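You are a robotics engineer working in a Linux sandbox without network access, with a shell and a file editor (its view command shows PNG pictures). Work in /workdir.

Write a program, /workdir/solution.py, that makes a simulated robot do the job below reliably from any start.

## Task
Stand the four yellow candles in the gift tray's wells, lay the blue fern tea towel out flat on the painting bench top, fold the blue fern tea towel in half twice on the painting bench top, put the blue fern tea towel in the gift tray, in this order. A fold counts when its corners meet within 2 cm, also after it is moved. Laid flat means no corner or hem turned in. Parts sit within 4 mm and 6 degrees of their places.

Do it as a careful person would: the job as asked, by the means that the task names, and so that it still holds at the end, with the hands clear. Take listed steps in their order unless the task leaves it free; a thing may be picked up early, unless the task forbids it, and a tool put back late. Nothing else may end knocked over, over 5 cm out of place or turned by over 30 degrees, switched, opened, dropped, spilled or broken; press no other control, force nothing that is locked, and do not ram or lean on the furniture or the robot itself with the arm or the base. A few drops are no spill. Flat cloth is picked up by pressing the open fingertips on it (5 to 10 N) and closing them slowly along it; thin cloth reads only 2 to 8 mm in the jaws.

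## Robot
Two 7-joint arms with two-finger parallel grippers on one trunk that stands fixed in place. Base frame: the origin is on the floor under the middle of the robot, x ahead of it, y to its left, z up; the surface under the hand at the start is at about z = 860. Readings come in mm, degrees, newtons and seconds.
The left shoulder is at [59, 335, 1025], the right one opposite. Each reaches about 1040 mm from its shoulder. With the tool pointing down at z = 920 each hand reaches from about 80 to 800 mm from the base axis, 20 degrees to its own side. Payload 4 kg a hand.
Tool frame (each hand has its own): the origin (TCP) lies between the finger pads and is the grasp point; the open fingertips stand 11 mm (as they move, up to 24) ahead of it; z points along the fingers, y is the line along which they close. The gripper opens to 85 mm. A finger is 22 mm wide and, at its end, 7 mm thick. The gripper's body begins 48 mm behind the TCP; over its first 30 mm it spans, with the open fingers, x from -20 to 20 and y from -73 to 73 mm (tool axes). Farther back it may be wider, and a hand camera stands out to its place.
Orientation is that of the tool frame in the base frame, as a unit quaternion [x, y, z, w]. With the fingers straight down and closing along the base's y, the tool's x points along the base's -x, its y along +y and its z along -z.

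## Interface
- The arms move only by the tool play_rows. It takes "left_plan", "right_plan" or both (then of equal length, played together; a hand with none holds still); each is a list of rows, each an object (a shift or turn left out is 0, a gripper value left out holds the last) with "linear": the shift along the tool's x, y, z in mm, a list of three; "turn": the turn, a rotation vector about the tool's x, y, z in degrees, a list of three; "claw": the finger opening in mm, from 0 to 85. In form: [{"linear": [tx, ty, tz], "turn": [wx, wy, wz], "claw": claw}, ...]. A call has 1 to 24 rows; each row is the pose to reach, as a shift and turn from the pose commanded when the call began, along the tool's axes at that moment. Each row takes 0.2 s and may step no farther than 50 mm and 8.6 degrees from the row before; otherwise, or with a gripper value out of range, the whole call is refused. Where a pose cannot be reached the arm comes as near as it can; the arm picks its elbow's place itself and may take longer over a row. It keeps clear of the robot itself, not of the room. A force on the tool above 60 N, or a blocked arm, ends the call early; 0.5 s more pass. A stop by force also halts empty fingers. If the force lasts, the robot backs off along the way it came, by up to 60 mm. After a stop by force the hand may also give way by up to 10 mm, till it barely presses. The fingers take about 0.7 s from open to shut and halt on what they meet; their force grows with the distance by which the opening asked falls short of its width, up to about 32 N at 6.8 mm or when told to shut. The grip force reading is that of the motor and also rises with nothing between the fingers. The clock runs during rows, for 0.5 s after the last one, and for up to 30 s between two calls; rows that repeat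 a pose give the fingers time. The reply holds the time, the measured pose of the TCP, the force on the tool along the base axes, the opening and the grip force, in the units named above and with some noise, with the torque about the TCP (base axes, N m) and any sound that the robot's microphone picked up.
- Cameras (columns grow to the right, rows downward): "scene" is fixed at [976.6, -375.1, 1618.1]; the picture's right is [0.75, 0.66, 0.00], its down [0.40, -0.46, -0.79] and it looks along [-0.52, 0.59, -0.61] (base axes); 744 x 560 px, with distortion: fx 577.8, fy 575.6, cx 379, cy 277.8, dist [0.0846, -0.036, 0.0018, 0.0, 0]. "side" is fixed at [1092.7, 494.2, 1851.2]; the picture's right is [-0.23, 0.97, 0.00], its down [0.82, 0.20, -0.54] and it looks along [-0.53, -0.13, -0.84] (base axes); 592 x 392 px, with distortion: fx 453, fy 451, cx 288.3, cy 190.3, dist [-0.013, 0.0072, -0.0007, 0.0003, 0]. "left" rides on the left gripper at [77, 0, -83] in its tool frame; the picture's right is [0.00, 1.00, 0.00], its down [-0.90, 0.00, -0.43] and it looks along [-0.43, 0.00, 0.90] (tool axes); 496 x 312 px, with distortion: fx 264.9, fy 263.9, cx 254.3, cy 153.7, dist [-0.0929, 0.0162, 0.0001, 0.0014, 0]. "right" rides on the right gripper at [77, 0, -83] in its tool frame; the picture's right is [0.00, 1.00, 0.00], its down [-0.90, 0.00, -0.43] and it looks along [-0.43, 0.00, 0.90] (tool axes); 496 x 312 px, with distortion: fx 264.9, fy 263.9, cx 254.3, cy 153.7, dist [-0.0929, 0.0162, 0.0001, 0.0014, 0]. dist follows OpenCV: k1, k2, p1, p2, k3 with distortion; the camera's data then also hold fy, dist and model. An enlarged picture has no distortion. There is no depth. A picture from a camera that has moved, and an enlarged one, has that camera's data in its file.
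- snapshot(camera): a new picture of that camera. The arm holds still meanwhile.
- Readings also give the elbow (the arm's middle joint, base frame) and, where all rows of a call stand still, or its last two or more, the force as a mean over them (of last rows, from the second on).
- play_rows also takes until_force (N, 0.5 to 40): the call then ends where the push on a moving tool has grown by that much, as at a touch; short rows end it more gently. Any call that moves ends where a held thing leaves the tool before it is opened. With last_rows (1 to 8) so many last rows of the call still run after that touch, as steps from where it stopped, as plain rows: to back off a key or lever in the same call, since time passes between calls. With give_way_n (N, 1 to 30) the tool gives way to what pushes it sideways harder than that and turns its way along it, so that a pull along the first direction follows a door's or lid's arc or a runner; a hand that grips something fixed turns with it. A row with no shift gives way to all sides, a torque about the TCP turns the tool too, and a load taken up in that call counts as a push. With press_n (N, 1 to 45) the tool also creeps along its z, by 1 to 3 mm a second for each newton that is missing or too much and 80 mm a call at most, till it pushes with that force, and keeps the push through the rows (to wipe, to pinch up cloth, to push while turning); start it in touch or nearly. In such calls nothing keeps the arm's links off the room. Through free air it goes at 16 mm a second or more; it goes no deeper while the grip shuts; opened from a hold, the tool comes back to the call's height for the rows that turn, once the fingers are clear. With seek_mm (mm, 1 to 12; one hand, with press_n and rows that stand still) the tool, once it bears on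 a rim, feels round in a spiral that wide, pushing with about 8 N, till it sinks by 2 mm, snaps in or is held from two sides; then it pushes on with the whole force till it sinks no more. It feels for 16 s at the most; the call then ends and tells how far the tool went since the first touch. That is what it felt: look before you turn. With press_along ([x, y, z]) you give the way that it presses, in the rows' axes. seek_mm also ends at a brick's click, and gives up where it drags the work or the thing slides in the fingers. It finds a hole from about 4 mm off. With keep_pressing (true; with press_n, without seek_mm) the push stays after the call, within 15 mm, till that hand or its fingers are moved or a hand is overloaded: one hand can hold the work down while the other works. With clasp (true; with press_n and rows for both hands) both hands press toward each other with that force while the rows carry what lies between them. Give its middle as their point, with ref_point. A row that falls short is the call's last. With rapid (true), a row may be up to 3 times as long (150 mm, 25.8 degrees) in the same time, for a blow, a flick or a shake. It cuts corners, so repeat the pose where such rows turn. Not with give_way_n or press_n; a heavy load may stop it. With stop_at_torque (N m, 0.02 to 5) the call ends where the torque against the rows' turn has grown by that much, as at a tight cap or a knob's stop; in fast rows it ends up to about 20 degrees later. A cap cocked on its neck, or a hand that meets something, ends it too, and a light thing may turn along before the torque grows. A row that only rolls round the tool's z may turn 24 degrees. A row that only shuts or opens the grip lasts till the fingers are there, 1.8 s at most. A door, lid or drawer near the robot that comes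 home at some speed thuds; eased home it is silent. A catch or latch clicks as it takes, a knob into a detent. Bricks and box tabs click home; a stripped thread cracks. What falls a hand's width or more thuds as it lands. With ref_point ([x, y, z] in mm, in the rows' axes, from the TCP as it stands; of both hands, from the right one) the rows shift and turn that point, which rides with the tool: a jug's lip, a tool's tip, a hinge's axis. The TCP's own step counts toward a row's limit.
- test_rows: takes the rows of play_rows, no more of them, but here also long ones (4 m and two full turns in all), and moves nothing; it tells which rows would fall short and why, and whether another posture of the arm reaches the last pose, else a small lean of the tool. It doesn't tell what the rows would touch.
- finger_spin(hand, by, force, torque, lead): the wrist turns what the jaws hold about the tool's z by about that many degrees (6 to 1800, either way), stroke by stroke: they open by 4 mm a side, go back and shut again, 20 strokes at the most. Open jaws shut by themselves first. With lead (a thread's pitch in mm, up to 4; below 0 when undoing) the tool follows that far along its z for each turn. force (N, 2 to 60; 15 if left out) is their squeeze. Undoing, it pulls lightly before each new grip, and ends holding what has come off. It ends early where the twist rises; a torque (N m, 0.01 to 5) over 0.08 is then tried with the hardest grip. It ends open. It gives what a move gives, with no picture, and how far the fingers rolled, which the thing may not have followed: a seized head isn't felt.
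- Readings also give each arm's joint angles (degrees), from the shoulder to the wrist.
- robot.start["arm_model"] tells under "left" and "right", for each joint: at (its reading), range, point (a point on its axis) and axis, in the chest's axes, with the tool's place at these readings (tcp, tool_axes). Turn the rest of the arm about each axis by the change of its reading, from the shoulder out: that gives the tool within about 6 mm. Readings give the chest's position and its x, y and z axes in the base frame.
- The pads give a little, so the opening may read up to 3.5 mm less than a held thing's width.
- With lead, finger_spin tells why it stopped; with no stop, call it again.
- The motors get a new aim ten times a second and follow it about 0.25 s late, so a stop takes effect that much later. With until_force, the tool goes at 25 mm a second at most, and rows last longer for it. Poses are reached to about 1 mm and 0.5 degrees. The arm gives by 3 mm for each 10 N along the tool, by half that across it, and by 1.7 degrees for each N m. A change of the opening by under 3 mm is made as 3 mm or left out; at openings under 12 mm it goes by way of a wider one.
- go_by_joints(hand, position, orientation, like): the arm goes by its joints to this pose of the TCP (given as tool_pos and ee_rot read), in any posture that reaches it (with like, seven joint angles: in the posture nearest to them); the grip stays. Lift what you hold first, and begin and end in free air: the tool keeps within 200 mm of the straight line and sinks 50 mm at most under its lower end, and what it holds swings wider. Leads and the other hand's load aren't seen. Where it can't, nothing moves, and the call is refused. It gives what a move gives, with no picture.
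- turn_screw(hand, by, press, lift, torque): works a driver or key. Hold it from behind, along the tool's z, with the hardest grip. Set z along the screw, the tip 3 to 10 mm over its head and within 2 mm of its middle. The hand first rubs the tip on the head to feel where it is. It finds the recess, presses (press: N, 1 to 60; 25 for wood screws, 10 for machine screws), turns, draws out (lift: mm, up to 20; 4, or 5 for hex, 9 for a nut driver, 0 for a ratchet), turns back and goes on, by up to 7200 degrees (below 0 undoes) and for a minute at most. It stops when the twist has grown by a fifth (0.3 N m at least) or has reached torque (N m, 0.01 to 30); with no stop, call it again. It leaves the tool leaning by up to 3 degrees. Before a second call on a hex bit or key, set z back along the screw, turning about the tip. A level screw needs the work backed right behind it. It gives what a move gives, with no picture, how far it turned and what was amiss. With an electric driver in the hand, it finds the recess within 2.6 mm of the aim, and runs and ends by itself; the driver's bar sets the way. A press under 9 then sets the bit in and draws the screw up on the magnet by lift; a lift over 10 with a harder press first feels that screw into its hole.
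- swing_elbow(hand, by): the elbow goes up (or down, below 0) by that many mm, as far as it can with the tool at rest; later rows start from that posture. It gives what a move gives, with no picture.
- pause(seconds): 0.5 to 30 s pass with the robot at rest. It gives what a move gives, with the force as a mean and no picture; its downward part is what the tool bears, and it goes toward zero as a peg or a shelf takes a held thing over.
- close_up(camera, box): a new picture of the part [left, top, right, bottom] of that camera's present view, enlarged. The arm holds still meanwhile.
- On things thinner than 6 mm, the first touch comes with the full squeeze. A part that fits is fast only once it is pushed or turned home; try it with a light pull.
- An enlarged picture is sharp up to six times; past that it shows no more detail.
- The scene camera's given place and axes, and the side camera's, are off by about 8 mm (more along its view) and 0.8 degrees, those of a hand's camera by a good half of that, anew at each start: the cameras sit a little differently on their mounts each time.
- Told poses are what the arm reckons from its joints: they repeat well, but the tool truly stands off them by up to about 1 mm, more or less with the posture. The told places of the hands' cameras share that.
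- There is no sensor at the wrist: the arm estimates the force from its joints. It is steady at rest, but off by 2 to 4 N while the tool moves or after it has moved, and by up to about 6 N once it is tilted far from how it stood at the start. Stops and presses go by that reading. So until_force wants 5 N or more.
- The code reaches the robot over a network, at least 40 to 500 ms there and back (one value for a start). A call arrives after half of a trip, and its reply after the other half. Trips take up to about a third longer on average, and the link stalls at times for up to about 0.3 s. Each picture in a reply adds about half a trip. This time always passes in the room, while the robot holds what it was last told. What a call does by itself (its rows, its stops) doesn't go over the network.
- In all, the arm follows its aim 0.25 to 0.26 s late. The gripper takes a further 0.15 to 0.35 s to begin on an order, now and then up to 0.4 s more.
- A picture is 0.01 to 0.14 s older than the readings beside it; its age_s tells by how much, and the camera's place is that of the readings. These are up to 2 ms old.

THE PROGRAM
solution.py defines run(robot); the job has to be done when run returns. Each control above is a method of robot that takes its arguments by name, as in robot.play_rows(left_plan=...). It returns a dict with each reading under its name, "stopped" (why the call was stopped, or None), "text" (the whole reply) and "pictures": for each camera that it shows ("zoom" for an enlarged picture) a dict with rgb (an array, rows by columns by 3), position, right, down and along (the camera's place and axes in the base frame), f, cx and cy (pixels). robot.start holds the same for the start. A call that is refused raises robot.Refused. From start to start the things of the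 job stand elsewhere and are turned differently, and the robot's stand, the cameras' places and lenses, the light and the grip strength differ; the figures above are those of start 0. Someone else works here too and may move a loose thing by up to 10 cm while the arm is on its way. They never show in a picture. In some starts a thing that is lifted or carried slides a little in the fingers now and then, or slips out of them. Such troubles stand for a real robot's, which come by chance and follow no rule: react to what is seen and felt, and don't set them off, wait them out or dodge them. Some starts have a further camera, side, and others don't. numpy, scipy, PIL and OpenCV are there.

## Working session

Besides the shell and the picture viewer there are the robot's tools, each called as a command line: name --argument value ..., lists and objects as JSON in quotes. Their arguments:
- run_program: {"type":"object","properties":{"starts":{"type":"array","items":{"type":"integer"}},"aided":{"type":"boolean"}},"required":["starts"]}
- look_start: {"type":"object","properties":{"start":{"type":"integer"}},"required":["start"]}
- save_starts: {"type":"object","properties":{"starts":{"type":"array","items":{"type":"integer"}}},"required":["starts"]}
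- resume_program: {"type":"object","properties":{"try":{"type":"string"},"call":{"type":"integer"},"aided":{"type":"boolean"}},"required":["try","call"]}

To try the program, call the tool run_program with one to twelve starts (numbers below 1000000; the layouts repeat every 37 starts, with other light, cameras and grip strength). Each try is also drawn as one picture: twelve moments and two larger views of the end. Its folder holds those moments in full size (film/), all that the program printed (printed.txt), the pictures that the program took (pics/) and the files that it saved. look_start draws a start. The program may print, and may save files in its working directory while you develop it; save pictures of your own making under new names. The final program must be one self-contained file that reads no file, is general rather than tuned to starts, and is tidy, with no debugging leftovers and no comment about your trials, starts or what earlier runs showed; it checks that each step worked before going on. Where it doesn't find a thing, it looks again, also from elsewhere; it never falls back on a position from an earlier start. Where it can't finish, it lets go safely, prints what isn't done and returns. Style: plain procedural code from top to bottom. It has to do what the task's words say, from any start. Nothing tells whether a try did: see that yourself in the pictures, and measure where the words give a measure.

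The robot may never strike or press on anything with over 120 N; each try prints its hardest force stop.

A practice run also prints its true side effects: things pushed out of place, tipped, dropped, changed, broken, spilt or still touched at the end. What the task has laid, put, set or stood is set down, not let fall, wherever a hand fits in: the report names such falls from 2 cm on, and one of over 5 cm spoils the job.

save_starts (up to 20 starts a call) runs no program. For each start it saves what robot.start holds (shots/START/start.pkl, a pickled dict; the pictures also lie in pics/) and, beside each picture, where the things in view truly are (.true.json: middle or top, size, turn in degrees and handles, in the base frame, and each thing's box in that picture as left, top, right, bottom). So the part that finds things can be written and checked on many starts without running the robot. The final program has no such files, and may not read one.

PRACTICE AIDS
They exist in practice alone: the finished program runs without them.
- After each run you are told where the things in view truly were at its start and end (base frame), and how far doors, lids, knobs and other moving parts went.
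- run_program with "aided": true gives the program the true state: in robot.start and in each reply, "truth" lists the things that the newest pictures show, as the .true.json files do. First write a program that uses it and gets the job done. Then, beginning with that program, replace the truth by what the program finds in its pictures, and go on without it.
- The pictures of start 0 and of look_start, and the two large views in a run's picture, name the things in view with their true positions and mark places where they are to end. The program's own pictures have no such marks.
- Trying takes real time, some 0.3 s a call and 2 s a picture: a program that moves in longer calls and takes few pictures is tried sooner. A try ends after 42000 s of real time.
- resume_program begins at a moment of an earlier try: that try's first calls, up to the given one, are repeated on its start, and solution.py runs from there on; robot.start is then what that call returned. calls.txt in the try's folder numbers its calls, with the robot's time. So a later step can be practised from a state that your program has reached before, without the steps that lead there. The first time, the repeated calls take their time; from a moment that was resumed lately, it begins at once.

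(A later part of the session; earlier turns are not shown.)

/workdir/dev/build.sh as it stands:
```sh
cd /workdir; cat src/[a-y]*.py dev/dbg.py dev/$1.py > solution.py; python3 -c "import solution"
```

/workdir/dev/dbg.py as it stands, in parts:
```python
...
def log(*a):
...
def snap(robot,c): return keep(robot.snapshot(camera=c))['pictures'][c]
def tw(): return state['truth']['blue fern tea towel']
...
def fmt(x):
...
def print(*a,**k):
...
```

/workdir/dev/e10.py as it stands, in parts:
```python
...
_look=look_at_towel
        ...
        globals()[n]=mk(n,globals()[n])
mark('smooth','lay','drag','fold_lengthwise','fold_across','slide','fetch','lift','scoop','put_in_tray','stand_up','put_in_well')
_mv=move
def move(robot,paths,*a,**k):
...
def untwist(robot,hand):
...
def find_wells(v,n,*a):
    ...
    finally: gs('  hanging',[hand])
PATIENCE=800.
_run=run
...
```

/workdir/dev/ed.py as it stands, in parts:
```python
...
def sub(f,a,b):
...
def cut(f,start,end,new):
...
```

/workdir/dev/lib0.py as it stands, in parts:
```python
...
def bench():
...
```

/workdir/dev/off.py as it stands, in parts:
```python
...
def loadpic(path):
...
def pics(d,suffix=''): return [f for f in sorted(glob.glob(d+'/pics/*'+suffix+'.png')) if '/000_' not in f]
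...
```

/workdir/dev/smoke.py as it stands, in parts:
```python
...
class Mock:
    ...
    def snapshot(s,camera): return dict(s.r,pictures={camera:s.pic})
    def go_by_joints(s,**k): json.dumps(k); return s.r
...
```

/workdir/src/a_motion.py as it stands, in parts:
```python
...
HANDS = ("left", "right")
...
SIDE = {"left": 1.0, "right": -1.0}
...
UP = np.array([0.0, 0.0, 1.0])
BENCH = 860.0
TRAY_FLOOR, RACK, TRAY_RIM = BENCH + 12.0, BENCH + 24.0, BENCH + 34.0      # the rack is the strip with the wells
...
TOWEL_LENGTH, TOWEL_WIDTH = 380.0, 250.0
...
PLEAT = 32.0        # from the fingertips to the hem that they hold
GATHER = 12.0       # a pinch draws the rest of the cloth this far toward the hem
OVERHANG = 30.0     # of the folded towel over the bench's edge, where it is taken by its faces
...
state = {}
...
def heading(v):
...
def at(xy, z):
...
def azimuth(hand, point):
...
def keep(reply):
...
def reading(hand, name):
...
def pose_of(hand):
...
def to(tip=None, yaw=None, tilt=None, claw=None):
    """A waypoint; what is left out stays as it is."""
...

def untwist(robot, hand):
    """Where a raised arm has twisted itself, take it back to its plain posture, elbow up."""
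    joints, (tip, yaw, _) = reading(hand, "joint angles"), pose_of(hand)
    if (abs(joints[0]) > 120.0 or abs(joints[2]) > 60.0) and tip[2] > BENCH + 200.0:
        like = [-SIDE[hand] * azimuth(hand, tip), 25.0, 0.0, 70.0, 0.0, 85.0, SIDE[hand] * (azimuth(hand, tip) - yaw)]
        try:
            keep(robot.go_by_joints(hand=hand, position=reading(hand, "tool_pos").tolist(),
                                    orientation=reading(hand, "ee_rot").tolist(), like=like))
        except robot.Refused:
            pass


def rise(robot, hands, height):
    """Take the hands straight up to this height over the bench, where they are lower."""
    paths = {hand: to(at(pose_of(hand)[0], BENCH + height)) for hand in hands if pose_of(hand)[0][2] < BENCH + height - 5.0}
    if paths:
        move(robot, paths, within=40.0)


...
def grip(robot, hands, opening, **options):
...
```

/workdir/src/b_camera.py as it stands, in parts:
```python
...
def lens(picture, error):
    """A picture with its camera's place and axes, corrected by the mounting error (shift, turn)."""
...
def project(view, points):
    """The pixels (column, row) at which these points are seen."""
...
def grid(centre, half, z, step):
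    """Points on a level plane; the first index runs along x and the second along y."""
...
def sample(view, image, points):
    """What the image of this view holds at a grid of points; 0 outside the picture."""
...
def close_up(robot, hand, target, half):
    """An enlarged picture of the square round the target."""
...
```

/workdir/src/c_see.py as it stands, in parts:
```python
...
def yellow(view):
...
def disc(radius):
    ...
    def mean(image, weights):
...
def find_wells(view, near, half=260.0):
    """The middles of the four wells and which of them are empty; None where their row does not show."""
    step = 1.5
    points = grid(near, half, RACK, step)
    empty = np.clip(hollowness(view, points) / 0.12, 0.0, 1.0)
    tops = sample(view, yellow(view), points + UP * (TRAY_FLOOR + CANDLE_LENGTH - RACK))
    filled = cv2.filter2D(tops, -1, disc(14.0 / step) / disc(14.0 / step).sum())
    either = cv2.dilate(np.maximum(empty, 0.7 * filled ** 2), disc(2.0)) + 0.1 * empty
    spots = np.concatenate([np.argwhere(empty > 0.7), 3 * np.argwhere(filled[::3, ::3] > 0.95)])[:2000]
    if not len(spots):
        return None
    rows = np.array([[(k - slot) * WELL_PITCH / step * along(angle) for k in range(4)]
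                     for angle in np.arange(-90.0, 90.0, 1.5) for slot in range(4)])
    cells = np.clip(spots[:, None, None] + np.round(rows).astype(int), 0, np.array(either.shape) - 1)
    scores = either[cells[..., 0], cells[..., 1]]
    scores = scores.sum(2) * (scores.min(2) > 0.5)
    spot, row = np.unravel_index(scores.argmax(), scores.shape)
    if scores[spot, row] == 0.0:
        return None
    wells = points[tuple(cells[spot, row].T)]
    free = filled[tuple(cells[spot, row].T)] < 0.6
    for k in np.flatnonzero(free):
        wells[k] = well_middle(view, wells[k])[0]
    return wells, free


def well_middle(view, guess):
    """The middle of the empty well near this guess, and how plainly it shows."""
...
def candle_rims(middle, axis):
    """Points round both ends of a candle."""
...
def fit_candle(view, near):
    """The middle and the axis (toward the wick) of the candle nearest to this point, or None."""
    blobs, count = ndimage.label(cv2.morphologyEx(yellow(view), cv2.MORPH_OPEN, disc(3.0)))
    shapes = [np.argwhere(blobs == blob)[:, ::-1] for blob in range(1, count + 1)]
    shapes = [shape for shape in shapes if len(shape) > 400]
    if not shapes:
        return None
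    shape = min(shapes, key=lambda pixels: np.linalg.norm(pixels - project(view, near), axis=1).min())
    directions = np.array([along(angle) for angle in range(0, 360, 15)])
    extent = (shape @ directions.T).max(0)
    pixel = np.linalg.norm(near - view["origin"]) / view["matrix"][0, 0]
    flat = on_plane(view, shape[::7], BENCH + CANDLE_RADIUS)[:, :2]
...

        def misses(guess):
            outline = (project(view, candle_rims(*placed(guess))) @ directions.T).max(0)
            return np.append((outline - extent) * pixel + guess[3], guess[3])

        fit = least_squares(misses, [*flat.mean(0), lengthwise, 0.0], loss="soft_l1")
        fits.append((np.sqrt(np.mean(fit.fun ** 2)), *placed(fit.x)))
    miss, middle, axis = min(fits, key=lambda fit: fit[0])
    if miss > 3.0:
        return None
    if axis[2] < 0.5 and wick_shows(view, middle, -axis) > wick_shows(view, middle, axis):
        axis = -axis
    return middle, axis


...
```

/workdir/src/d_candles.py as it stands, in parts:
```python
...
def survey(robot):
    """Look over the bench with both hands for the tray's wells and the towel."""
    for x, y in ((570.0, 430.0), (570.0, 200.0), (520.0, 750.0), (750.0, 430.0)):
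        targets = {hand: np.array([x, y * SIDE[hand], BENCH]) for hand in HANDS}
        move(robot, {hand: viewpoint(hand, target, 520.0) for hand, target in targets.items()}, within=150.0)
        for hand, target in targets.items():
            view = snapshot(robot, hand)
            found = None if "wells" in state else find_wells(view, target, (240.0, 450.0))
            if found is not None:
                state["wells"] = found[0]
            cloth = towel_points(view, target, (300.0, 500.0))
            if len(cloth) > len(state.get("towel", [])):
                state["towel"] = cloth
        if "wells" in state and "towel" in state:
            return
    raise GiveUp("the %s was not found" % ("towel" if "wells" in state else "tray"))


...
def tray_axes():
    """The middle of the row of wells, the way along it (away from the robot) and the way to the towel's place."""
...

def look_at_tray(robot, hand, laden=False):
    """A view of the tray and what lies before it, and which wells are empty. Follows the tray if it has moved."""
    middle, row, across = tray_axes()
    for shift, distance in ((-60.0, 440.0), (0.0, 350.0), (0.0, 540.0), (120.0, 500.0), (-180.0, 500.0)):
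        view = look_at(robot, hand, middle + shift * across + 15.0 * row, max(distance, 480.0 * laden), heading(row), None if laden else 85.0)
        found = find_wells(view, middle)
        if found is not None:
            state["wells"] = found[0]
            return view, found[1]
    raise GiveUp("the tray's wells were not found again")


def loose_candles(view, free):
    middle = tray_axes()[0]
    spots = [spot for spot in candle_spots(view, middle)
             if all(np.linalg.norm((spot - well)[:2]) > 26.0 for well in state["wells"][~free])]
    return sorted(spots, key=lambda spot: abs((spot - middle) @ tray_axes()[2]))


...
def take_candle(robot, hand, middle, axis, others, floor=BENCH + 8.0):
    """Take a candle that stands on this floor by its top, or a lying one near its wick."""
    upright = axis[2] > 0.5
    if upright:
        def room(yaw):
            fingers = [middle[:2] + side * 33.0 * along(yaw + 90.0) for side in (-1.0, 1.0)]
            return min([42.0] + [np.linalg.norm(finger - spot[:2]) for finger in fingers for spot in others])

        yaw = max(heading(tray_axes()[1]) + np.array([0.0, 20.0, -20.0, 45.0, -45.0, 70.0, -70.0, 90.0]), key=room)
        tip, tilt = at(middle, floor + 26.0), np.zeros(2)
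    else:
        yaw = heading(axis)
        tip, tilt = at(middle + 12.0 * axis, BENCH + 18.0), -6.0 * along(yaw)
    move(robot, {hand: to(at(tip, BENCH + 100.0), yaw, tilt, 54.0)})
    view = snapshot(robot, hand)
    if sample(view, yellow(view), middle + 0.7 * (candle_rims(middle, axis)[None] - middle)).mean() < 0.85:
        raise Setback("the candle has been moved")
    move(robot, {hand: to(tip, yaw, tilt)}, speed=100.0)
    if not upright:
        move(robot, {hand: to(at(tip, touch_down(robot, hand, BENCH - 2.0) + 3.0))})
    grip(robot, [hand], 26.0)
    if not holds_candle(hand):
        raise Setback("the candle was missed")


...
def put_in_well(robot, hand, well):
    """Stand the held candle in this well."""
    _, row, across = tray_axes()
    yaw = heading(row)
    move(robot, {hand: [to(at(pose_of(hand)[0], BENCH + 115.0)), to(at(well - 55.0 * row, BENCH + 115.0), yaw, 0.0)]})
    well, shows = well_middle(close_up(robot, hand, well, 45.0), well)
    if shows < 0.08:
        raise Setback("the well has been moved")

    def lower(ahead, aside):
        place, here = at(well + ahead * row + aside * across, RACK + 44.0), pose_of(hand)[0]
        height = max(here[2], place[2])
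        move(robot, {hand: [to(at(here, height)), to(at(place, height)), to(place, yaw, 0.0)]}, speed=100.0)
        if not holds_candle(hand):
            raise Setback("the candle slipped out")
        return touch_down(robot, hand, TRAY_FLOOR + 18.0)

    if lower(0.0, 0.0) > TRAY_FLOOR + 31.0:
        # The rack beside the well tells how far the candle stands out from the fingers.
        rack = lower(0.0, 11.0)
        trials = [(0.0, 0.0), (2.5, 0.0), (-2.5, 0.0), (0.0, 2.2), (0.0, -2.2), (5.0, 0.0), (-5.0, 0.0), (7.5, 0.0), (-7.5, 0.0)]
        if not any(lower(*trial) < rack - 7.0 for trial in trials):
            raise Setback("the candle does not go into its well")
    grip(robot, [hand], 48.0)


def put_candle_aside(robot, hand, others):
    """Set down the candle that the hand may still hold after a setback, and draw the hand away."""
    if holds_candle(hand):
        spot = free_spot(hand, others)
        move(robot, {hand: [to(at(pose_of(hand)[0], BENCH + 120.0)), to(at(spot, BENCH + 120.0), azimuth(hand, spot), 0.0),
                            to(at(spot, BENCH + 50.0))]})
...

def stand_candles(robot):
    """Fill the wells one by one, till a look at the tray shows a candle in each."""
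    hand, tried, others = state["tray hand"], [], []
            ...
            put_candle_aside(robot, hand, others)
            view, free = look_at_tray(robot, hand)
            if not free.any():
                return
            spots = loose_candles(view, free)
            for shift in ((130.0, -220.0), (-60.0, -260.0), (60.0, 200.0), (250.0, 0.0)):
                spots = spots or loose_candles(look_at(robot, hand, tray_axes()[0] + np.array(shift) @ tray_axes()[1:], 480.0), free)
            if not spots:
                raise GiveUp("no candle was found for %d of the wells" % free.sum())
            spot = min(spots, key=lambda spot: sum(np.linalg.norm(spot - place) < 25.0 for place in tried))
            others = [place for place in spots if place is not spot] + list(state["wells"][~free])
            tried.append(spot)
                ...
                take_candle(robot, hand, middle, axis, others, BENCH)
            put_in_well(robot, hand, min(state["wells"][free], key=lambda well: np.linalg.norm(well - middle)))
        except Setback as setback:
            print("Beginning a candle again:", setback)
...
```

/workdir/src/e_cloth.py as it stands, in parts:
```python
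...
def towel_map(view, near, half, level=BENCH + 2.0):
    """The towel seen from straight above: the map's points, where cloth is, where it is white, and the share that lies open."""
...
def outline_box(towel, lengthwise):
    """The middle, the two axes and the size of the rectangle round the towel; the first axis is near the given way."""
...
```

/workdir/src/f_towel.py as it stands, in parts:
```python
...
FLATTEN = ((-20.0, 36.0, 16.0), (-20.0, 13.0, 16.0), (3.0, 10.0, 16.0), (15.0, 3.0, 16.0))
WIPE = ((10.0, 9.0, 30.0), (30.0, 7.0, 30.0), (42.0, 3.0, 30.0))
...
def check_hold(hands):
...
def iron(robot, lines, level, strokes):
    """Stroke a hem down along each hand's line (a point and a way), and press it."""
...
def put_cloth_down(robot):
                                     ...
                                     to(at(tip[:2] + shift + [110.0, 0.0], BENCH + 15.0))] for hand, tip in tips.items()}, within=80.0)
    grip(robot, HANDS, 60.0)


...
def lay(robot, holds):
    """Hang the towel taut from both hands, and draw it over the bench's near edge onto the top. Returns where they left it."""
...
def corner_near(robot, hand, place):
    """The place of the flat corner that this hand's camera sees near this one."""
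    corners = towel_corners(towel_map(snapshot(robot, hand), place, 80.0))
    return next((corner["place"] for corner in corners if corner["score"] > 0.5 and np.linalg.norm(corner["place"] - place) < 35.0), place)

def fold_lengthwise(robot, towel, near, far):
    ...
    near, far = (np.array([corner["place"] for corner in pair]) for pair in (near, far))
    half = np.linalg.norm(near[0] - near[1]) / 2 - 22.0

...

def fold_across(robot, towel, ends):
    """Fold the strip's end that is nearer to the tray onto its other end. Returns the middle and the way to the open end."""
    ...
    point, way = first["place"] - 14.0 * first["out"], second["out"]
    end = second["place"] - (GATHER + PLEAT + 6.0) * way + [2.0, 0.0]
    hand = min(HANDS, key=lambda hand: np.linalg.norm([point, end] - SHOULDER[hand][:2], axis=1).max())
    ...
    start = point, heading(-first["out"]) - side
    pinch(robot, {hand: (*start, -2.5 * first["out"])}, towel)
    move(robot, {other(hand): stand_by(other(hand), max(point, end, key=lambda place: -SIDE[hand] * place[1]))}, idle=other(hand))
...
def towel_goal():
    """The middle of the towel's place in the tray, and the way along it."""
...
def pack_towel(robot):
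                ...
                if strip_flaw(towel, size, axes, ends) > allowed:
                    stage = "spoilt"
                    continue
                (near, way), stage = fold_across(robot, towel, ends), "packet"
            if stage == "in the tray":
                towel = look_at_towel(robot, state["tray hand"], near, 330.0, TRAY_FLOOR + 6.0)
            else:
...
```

```bash
cd /workdir && cp -r src /tmp/src_ctx7 && cat dev/ed.py && python3 - <<'EOF'
exec(open('/workdir/dev/ed.py').read())
# --- untwist from low
cut(A,'def untwist(robot, hand):','def rise(','''def untwist(robot, hand):
    """Where an arm has twisted itself, take it back to its plain posture, elbow up, well above the bench."""
    joints, (tip, yaw, _) = reading(hand, "joint angles"), pose_of(hand)
    if abs(joints[0]) > 120.0 or abs(joints[2]) > (60.0 if tip[2] > BENCH + 200.0 else 75.0):
        like = [-SIDE[hand] * azimuth(hand, tip), 25.0, 0.0, 70.0, 0.0, 85.0, SIDE[hand] * (azimuth(hand, tip) - yaw)]
        rise(robot, [hand], 205.0)
        try:
            keep(robot.go_by_joints(hand=hand, position=reading(hand, "tool_pos").tolist(),
                                    orientation=reading(hand, "ee_rot").tolist(), like=like))
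        except robot.Refused:
            pass
        if tip[2] < BENCH + 200.0:
            move(robot, {hand: to(tip)})


''')
# --- wells: empty, seated or covered
sub(C,'"""The middles of the four wells and which of them are empty; None where their row does not show."""','"""The middles of the four wells, which are empty, and which hold an upright candle; None where their row does not show."""')
sub(C,'''    either = cv2.dilate(np.maximum(empty, 0.7 * filled ** 2), disc(2.0)) + 0.1 * empty
''','''    either = cv2.dilate(np.maximum(empty, 0.7 * filled ** 2), disc(2.0)) + 0.1 * empty + 0.1 * filled
''')
sub(C,'''    scores = scores.sum(2) * (scores.min(2) > 0.5)
''','''    scores = scores.sum(2) * ((scores > 0.55).sum(2) >= 3) * (scores.min(2) > 0.02)
''')
sub(C,'''    free = filled[tuple(cells[spot, row].T)] < 0.6
    for k in np.flatnonzero(free):
        wells[k] = well_middle(view, wells[k])[0]
    return wells, free
''','''    free = (filled < 0.6)[tuple(cells[spot, row].T)] & (either > 0.55)[tuple(cells[spot, row].T)]
    for k in np.flatnonzero(free):
        wells[k] = well_middle(view, wells[k])[0]
    return wells, free, np.array([seated(view, well) for well in wells])


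def seated(view, well):
    """Whether a candle stands upright in this well: yellow fills its middle and does not reach out beside it."""
    points = grid(well, 35.0, RACK + 30.0, 1.0)
    wax, radius = sample(view, yellow(view), points), np.linalg.norm((points - well)[..., :2], axis=2)
    return wax[radius < 11.0].mean() > 0.85 and wax[(radius > 28.0) & (radius < 35.0)].mean() < 0.08
''')
sub(C,'''    blobs, count = ndimage.label(cv2.morphologyEx(yellow(view), cv2.MORPH_OPEN, disc(3.0)))
''','''    wax = yellow(view)
    for well in state["wells"][state["seated"]]:
        cv2.fillConvexPoly(wax, cv2.convexHull(project(view, candle_rims(at(well, RACK + 20.0), UP)).astype(np.int32)), 0.0)
    blobs, count = ndimage.label(cv2.morphologyEx(wax, cv2.MORPH_OPEN, disc(3.0)))
''')
sub(C,'    if miss > 3.0:','    if miss > (8.0 if over_tray(middle) else 3.0):')
sub(D,'''            if found is not None:
                state["wells"] = found[0]
            cloth''','''            if found is not None and found[1].all():
                state["wells"] = found[0]
            cloth''')
sub(D,'''def look_at_tray(robot, hand, laden=False):
    """A view of the tray and what lies before it, and which wells are empty. Follows the tray if it has moved."""''','''def over_tray(point):
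    middle, row, across = tray_axes()
    return abs((point - middle) @ row) < 130.0 and -35.0 < (point - middle) @ across < 225.0


def look_at_tray(robot, hand, laden=False):
    """A view of the tray and what lies before it. Follows the tray if it has moved, and notes how its wells are filled."""''')
sub(D,'''            state["wells"] = found[0]
            return view, found[1]
''','''            state["wells"], state["free"], state["seated"] = found
            return view
''')
sub(D,'def loose_candles(view, free):','def loose_candles(view):')
sub(D,'for well in state["wells"][~free])]','for well in state["wells"][state["seated"]])]')
sub(D,'at(middle + 12.0 * axis, BENCH + 18.0), -6.0','at(middle + 12.0 * axis, TRAY_RIM + 12.0 if over_tray(middle) else BENCH + 18.0), -6.0')
sub(D,'[to(at(pose_of(hand)[0], BENCH + 115.0)), to(at(well - 55.0 * row, BENCH + 115.0), yaw, 0.0)]','[to(at(pose_of(hand)[0], BENCH + 140.0)), to(at(well - 55.0 * row, BENCH + 140.0), yaw, 0.0)]')
sub(D,'[to(at(pose_of(hand)[0], BENCH + 120.0)), to(at(spot, BENCH + 120.0), azimuth(hand, spot), 0.0),','[to(at(pose_of(hand)[0], BENCH + 140.0)), to(at(spot, BENCH + 140.0), azimuth(hand, spot), 0.0),')
sub(D,'''till a look at the tray shows a candle in each."""''','''till a look at the tray shows a candle upright in each."""''')
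sub(D,'''            view, free = look_at_tray(robot, hand)
            if not free.any():
                return
            spots = loose_candles(view, free)
''','''            spots = loose_candles(look_at_tray(robot, hand))
            if state["seated"].all():
                return
''')
sub(D,'np.array(shift) @ tray_axes()[1:], 480.0), free)','np.array(shift) @ tray_axes()[1:], 480.0))')
sub(D,'% free.sum())','% (~state["seated"]).sum())')
sub(D,'list(state["wells"][~free])','list(state["wells"][state["seated"]])')
sub(D,'''            put_in_well(robot, hand, min(state["wells"][free], key=lambda well: np.linalg.norm(well - middle)))
''','''            wells = state["wells"][state["free"] if state["free"].any() else ~state["seated"]]
            put_in_well(robot, hand, min(wells, key=lambda well: np.linalg.norm(well - middle)))
''')
# --- towel
sub(F,'''    grip(robot, HANDS, 60.0)
''','''    narrow = [hand for hand in HANDS if reading(hand, "finger_gap") < 45.0]
    if narrow:
        grip(robot, narrow, 60.0)
''')
sub(F,'towel_map(snapshot(robot, hand), place, 80.0))','towel_map(snapshot(robot, hand), place, 110.0))')
sub(F,'np.linalg.norm(corner["place"] - place) < 35.0), place)','np.linalg.norm(corner["place"] - place) < 60.0), place)')
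sub(F,'half = np.linalg.norm(near[0] - near[1]) / 2 - 22.0','half = np.linalg.norm(near[0] - near[1]) / 2 - HOLD_IN')
sub(A,'GATHER = 12.0','HOLD_IN = 46.0      # from the corners to the fingers in the first fold; their crease would turn the corners up\nGATHER = 12.0')
sub(F,'(GATHER + PLEAT + 6.0) * way','(GATHER + PLEAT + 8.0) * way')
sub(F,'-2.5 * first["out"]','-3.0 * first["out"]')
sub(F,'''def fold_across(robot''','''def unfold(robot, middle, axes, size):
    """Lay the strip out again by the top layer of its far side, where its hems are."""
    lay(robot, {hand: ((middle + [SIDE[hand] * (size[0] / 2 - 22.0), size[1] / 2 - 32.0] @ axes, heading(SIDE[hand] * axes[0]), 0.0),
                       90.0 - heading(axes[0])) for hand in HANDS})


def fold_across(robot''')
sub(F,'''                    stage = "spoilt"
                    continue
''','''                    stage = "spoilt"
                    if abs(size[0] - TOWEL_LENGTH) < 25.0 and abs(axes[0][0]) < 0.3:
                        unfold(robot, near, axes, size)
                    continue
''')
EOF
grep -n "find_wells\|look_at_tray" src/*.py dev/e1[01].py | cut -c1-140
cat > dev/k12.py <<'EOF'
# seated check over the tray looks of a run
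exec(open('/workdir/dev/off.py').read())
import ast
for d in sys.argv[1:]:
    L=open(d+'/log.txt').read().split('\n')
    errs=[np.array(ast.literal_eval(l.split('-> ')[1])) for l in L if 'mounting_error' in l]
    tr=[l for l in L if ' true ' in l][0]; W=np.array([c for c,t in ast.literal_eval(tr.split(' true ')[1])]); m=W.mean(0); m[2]=RACK
    out=[]
    for f in pics(d):
        if 'zoom' in f: continue
        p=loadpic(f); pos=np.array(p['position'])
        if abs(pos[2]-RACK-440)<25 and np.linalg.norm(pos[:2]-m[:2]-[15,-60])<70:
            v=lens(p,errs[1]); r=find_wells(v,m)
            if r is None: out.append('none'); continue
            o=np.argsort(r[0][:,0]); s=''.join('e' if r[1][k] else 'S' if r[2][k] else '?' for k in o)
            vals=[]
            for w in r[0][~r[1]]:
                P=grid(w,35.,RACK+30,1.); wax=sample(v,yellow(v),P); rad=np.linalg.norm((P-w)[...,:2],axis=2); vals.append((wax[rad<11].mean(),wax[(rad>28)&(rad<35)].mean()))
            out.append(s+('(%.2f,%.2f)'%(min(a for a,b in vals),max(b for a,b in vals)) if vals else ''))
    print(d[-2:],*out,flush=True)
EOF
for s in 39 40 43 45 46 47 49 51 53 55 56 57; do python3 dev/k12.py runs/042_start$s & done; wait
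```

```text
A,B,C,D,E,F=['/workdir/src/'+n+'.py' for n in ('a_motion','b_camera','c_see','d_candles','e_cloth','f_towel')]
def sub(f,a,b):
    s=open(f).read(); assert s.count(a)==1,(f,s.count(a),a[:60]); open(f,'w').write(s.replace(a,b))
def cut(f,start,end,new):
    s=open(f).read(); i=s.index(start); j=s.index(end,i) if end else len(s); open(f,'w').write(s[:i]+new+s[j:])
src/c_see.py:50:def find_wells(view, near, half=260.0):
src/c_see.py:95:            view["wells"] = (find_wells(view, near, 150.0) or [[]])[0]
src/d_candles.py:11:            found = None if "wells" in state else find_wells(view, target, (240.0, 450.0))
src/d_candles.py:59:def look_at_tray(robot, hand, laden=False):
src/d_candles.py:64:        found = find_wells(view, middle)
src/d_candles.py:198:            spots = loose_candles(look_at_tray(robot, hand))
src/f_towel.py:484:        look_at_tray(robot, hand, laden=True)
dev/e10.py:40:_fw=find_wells
dev/e10.py:41:def find_wells(v,n,*a):
45 eeee eeeS(0.97,0.00) eSeS(0.96,0.00) SSeS(1.00,0.00) SSSS(0.97,0.02) SSSS(0.98,0.00)
40 eeSe(1.00,0.00) SeSe(1.00,0.00) SeSe(1.00,0.00) SeSS(0.94,0.00) SSSS(0.99,0.03)
56 eeee eeSe(1.00,0.00) SeSe(0.99,0.00) SSSe(0.99,0.00) SSSS(0.98,0.00) SSSS(0.98,0.00)
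47 eeee eeeS(0.94,0.00) eSeS(0.95,0.00) eSSS(0.95,0.01) eSSS(0.96,0.00) SSSS(0.98,0.03)
49 eeee eeSe(1.00,0.00) eeSe(0.97,0.00) eSSe(0.99,0.00) eSSS(0.98,0.00) SSSS(0.96,0.01)
46 eeee eeeS(0.96,0.00) eeeS(1.00,0.00) eeSS(0.98,0.00) eeSS(0.97,0.00) eSSS(0.97,0.01) SSSS(0.97,0.01)
55 eeee Seee(1.00,0.00) SeeS(1.00,0.00) SeSS(0.99,0.00) SSSS(0.98,0.01) SSSS(0.96,0.00)
51 eeee eeee Seee(1.00,0.00) SeSe(1.00,0.00) SSSe(0.97,0.01) SSSS(0.99,0.02) SSSS(0.99,0.02)
43 eeee Seee(1.00,0.00) Seee(1.00,0.01) SSee(0.99,0.01) SSeS(0.96,0.00) SSeS(0.98,0.00) SSSS(0.98,0.01) SSSS(0.99,0.01)
53 eeee eSee(1.00,0.00) eSSe(1.00,0.00) SSSe(1.00,0.01) SSSS(0.97,0.00) SSSS(0.99,0.01)
57 eeee eeSe(0.97,0.00) SeSe(0.99,0.00) SSSe(1.00,0.01) SSSe(1.00,0.01) SSSe(1.00,0.00) SSSS(0.99,0.02) SSSS(0.97,0.01)
39 eeee Seee(1.00,0.00) Seee(0.99,0.00) SSee(1.00,0.01) SSee(0.99,0.00) S?ee(1.00,0.21) S?Se(0.99,0.20) S?Se(1.00,0.20) S?SS(0.98,0.23) S?SS(0.97,0.23)
```

```bash
cd /workdir && python3 - <<'EOF'
exec(open('/workdir/dev/ed.py').read())
sub(C,'''    scores = either[cells[..., 0], cells[..., 1]]
    scores = scores.sum(2) * ((scores > 0.55).sum(2) >= 3) * (scores.min(2) > 0.02)
''','''    scores, covered = either[cells[..., 0], cells[..., 1]], filled[cells[..., 0], cells[..., 1]] > 0.2
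    scores = scores.sum(2) * ((scores > 0.55).sum(2) >= 3) * ((scores > 0.55) | covered).all(2)
''')
sub(C,'.mean() > 0.85 and wax','.mean() > 0.8 and wax')
EOF
cp dev/e10.py dev/e12.py && python3 - <<'EOF'
s=open('/workdir/dev/e12.py').read()
s=s.replace("'put_in_tray','stand_up'","'put_in_tray','unfold','stand_up'").replace('PATIENCE=800.','''PATIENCE=700.
def PH(robot,tag):
    if 'truth' not in state: return
    snap(robot,'scene'); q=np.array(tw()['own_corners'],float)
    log('PH',tag,q.astype(int).tolist(),[pose_of(h)[0].round().astype(int).tolist() for h in HANDS],'spread %.0f'%max(np.linalg.norm(a-b) for a,b in combinations(q,2)))
def lay_down(robot, paths, way, level):
    PH(robot,'before')
    if len(paths)==1:
        (h,p),=paths.items(); move(robot,{h:p[:3]},speed=150.); PH(robot,'top'); paths={h:p[3:]}
        e=state['far end']; log('MID',fmt(e['place']),fmt(_se(towel_map(snapshot(robot,h),e['place'],90.,BENCH+3.),e['place']-GATHER*way,way)))
    move(robot, paths, speed=150.0)
    check_hold(list(paths))
    lines = {hand: (pose_of(hand)[0][:2], way) for hand in paths}
    PH(robot,'landed')
    grip(robot, list(paths), 30.0)
    PH(robot,'open')
    iron(robot, lines, level, WIPE)
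    PH(robot,'wiped')
    return lines
_fa=fold_across
def fold_across(robot,towel,ends):
    state['far end']=min(ends,key=lambda e:e['place']@state['tray side'][:2]); return _fa(robot,towel,ends)
_pt=pack_towel
def pack_towel(robot):
    _pt(robot); PH(robot,'intray')
    hand=state['tray hand']; goal,row=towel_goal()
    t=_look(robot,hand,goal,330.,TRAY_FLOOR+6.); m,(way,_),size=outline_box(t,-row); side=-tray_axes()[2][:2]
    p=m+(size[0]/2-PLEAT)*way+(size[1]/2-13.)*side
    move(robot,{hand:to(at(p-20*way,BENCH+120.),heading(-side),0.,16.)})
    iron(robot,{hand:(p+10*way,way)},TRAY_FLOOR+6.,FLATTEN); rise(robot,[hand],120.); PH(robot,'ironed')
    close_up(robot,hand,at(p+15*way,TRAY_FLOOR+6.),50.)
''')
s="_se=striped_end\n"+s
open('/workdir/dev/e12.py','w').write(s)
EOF
sh dev/build.sh e12 && cat dev/smoke.py | head -50 && python3 dev/smoke.py runs/037_start{11,24,31,34} 2>&1 | tail -20
```

```text
# replays recorded towel maps through pack_towel with a perfect arm, to catch slips in the code
exec(open('/workdir/dev/k7.py').read().split("if __name__=='__main__':\n  for d")[0])
import pickle
class Done(Exception): pass
class Mock:
    class Refused(Exception): pass
    def __init__(s,start,pic): s.start=start; s.r={k:v for k,v in start.items() if k!='pictures'}; s.r['stopped']=None; s.pic=pic; s.rows=0; s.minz=1e9
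    def play_rows(s,**k):
        s.r=dict(s.r); s.r['t']+=1
        for h in HANDS:
            P=k.get(h+'_plan')
            if not P: continue
            assert 1<=len(P)<=24; json.dumps(P); s.rows+=len(P)
            p0=np.array(s.r[h+'_tool_pos']); R0=Rotation.from_quat(s.r[h+'_ee_rot']); lp,lr=np.zeros(3),Rotation.identity()
            for row in P:
                p=np.array(row.get('linear',[0,0,0.])); r=Rotation.from_rotvec(np.radians(row.get('turn',[0,0,0.]))); d=(lr.inv()*r).as_rotvec()
                if np.linalg.norm(p-lp)>50 or np.degrees(np.linalg.norm(d))>(24 if np.abs(d[:2]).max()<1e-3 else 8.6): print('  REFUSED'); raise s.Refused('step')
                lp,lr=p,r
                if 'claw' in row: s.r[h+'_finger_gap']=max(row['claw'],2.5)
            s.r[h+'_tool_pos']=(p0+R0.apply(lp)).tolist(); s.r[h+'_ee_rot']=(R0*lr).as_quat().tolist()
        return s.r
    def snapshot(s,camera): return dict(s.r,pictures={camera:s.pic})
    def go_by_joints(s,**k): json.dumps(k); return s.r
    def pause(s,**k): return s.r
for d in sys.argv[1:]:
    n=d.split('start')[-1]; st=pickle.load(open('/workdir/shots/%d/start.pkl'%(int(n)%37),'rb'))
    L=open(d+'/log.txt').read(); pl=np.array(ast.literal_eval(re.search(r'room (\[.*\])',L).group(1)))
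    T=json.load(open(glob.glob('/workdir/shots/%d/**/*scene.true.json'%(int(n)%37),recursive=True)[0])); T=T if isinstance(T,list) else T.get('things',T)
    X,Y,_=[t for t in T if 'bench top' in t['name'] and 'top' in t][0]['top']
    rb=Mock(st,st['pictures']['left']); state.clear(); keep(st); learn_lenses(rb); unwind_wrists(rb)
    apart=np.clip(Y+27,355,627)
    state.update({'edge':pl[0]-160,'place':pl,'tried':[],'tray side':np.array([0,1.,0]),'room':{1.:min(apart-200,330),-1.:-280.},'towel hand':'right','tray hand':'left' if Y>0 else 'right',
      'finger row':{h:190 for h in HANDS},'wells':np.array([[X-295+k*58.5,Y+27,RACK] for k in (-1.5,-.5,.5,1.5)]),'towel':np.array([[X-300,Y-600,870.]])})
    Z=zooms(d)
    def look_at_towel(robot,hand,near,distance=470.,level=BENCH+2):
        if not Z: raise Done
        come_to(robot,hand,viewpoint(hand,at(near,level),distance),near,150.)
        f,k=Z.pop(0); t=tmap(f,k); t['middle']=t['points'][t['cloth']].mean(0); return t
    check_unmoved=lambda *a:None; tray_moved=lambda *a:False
    look_at_tray=lambda *a,**k:(None,np.zeros(4,bool))
    try: pack_towel(rb); print(n,'end',rb.rows)
    except Done: print(n,'ran out',rb.rows)
    except GiveUp as e: print(n,e)
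11 end 1036
24 end 1804
31 end 2724
34 ran out 2753
```

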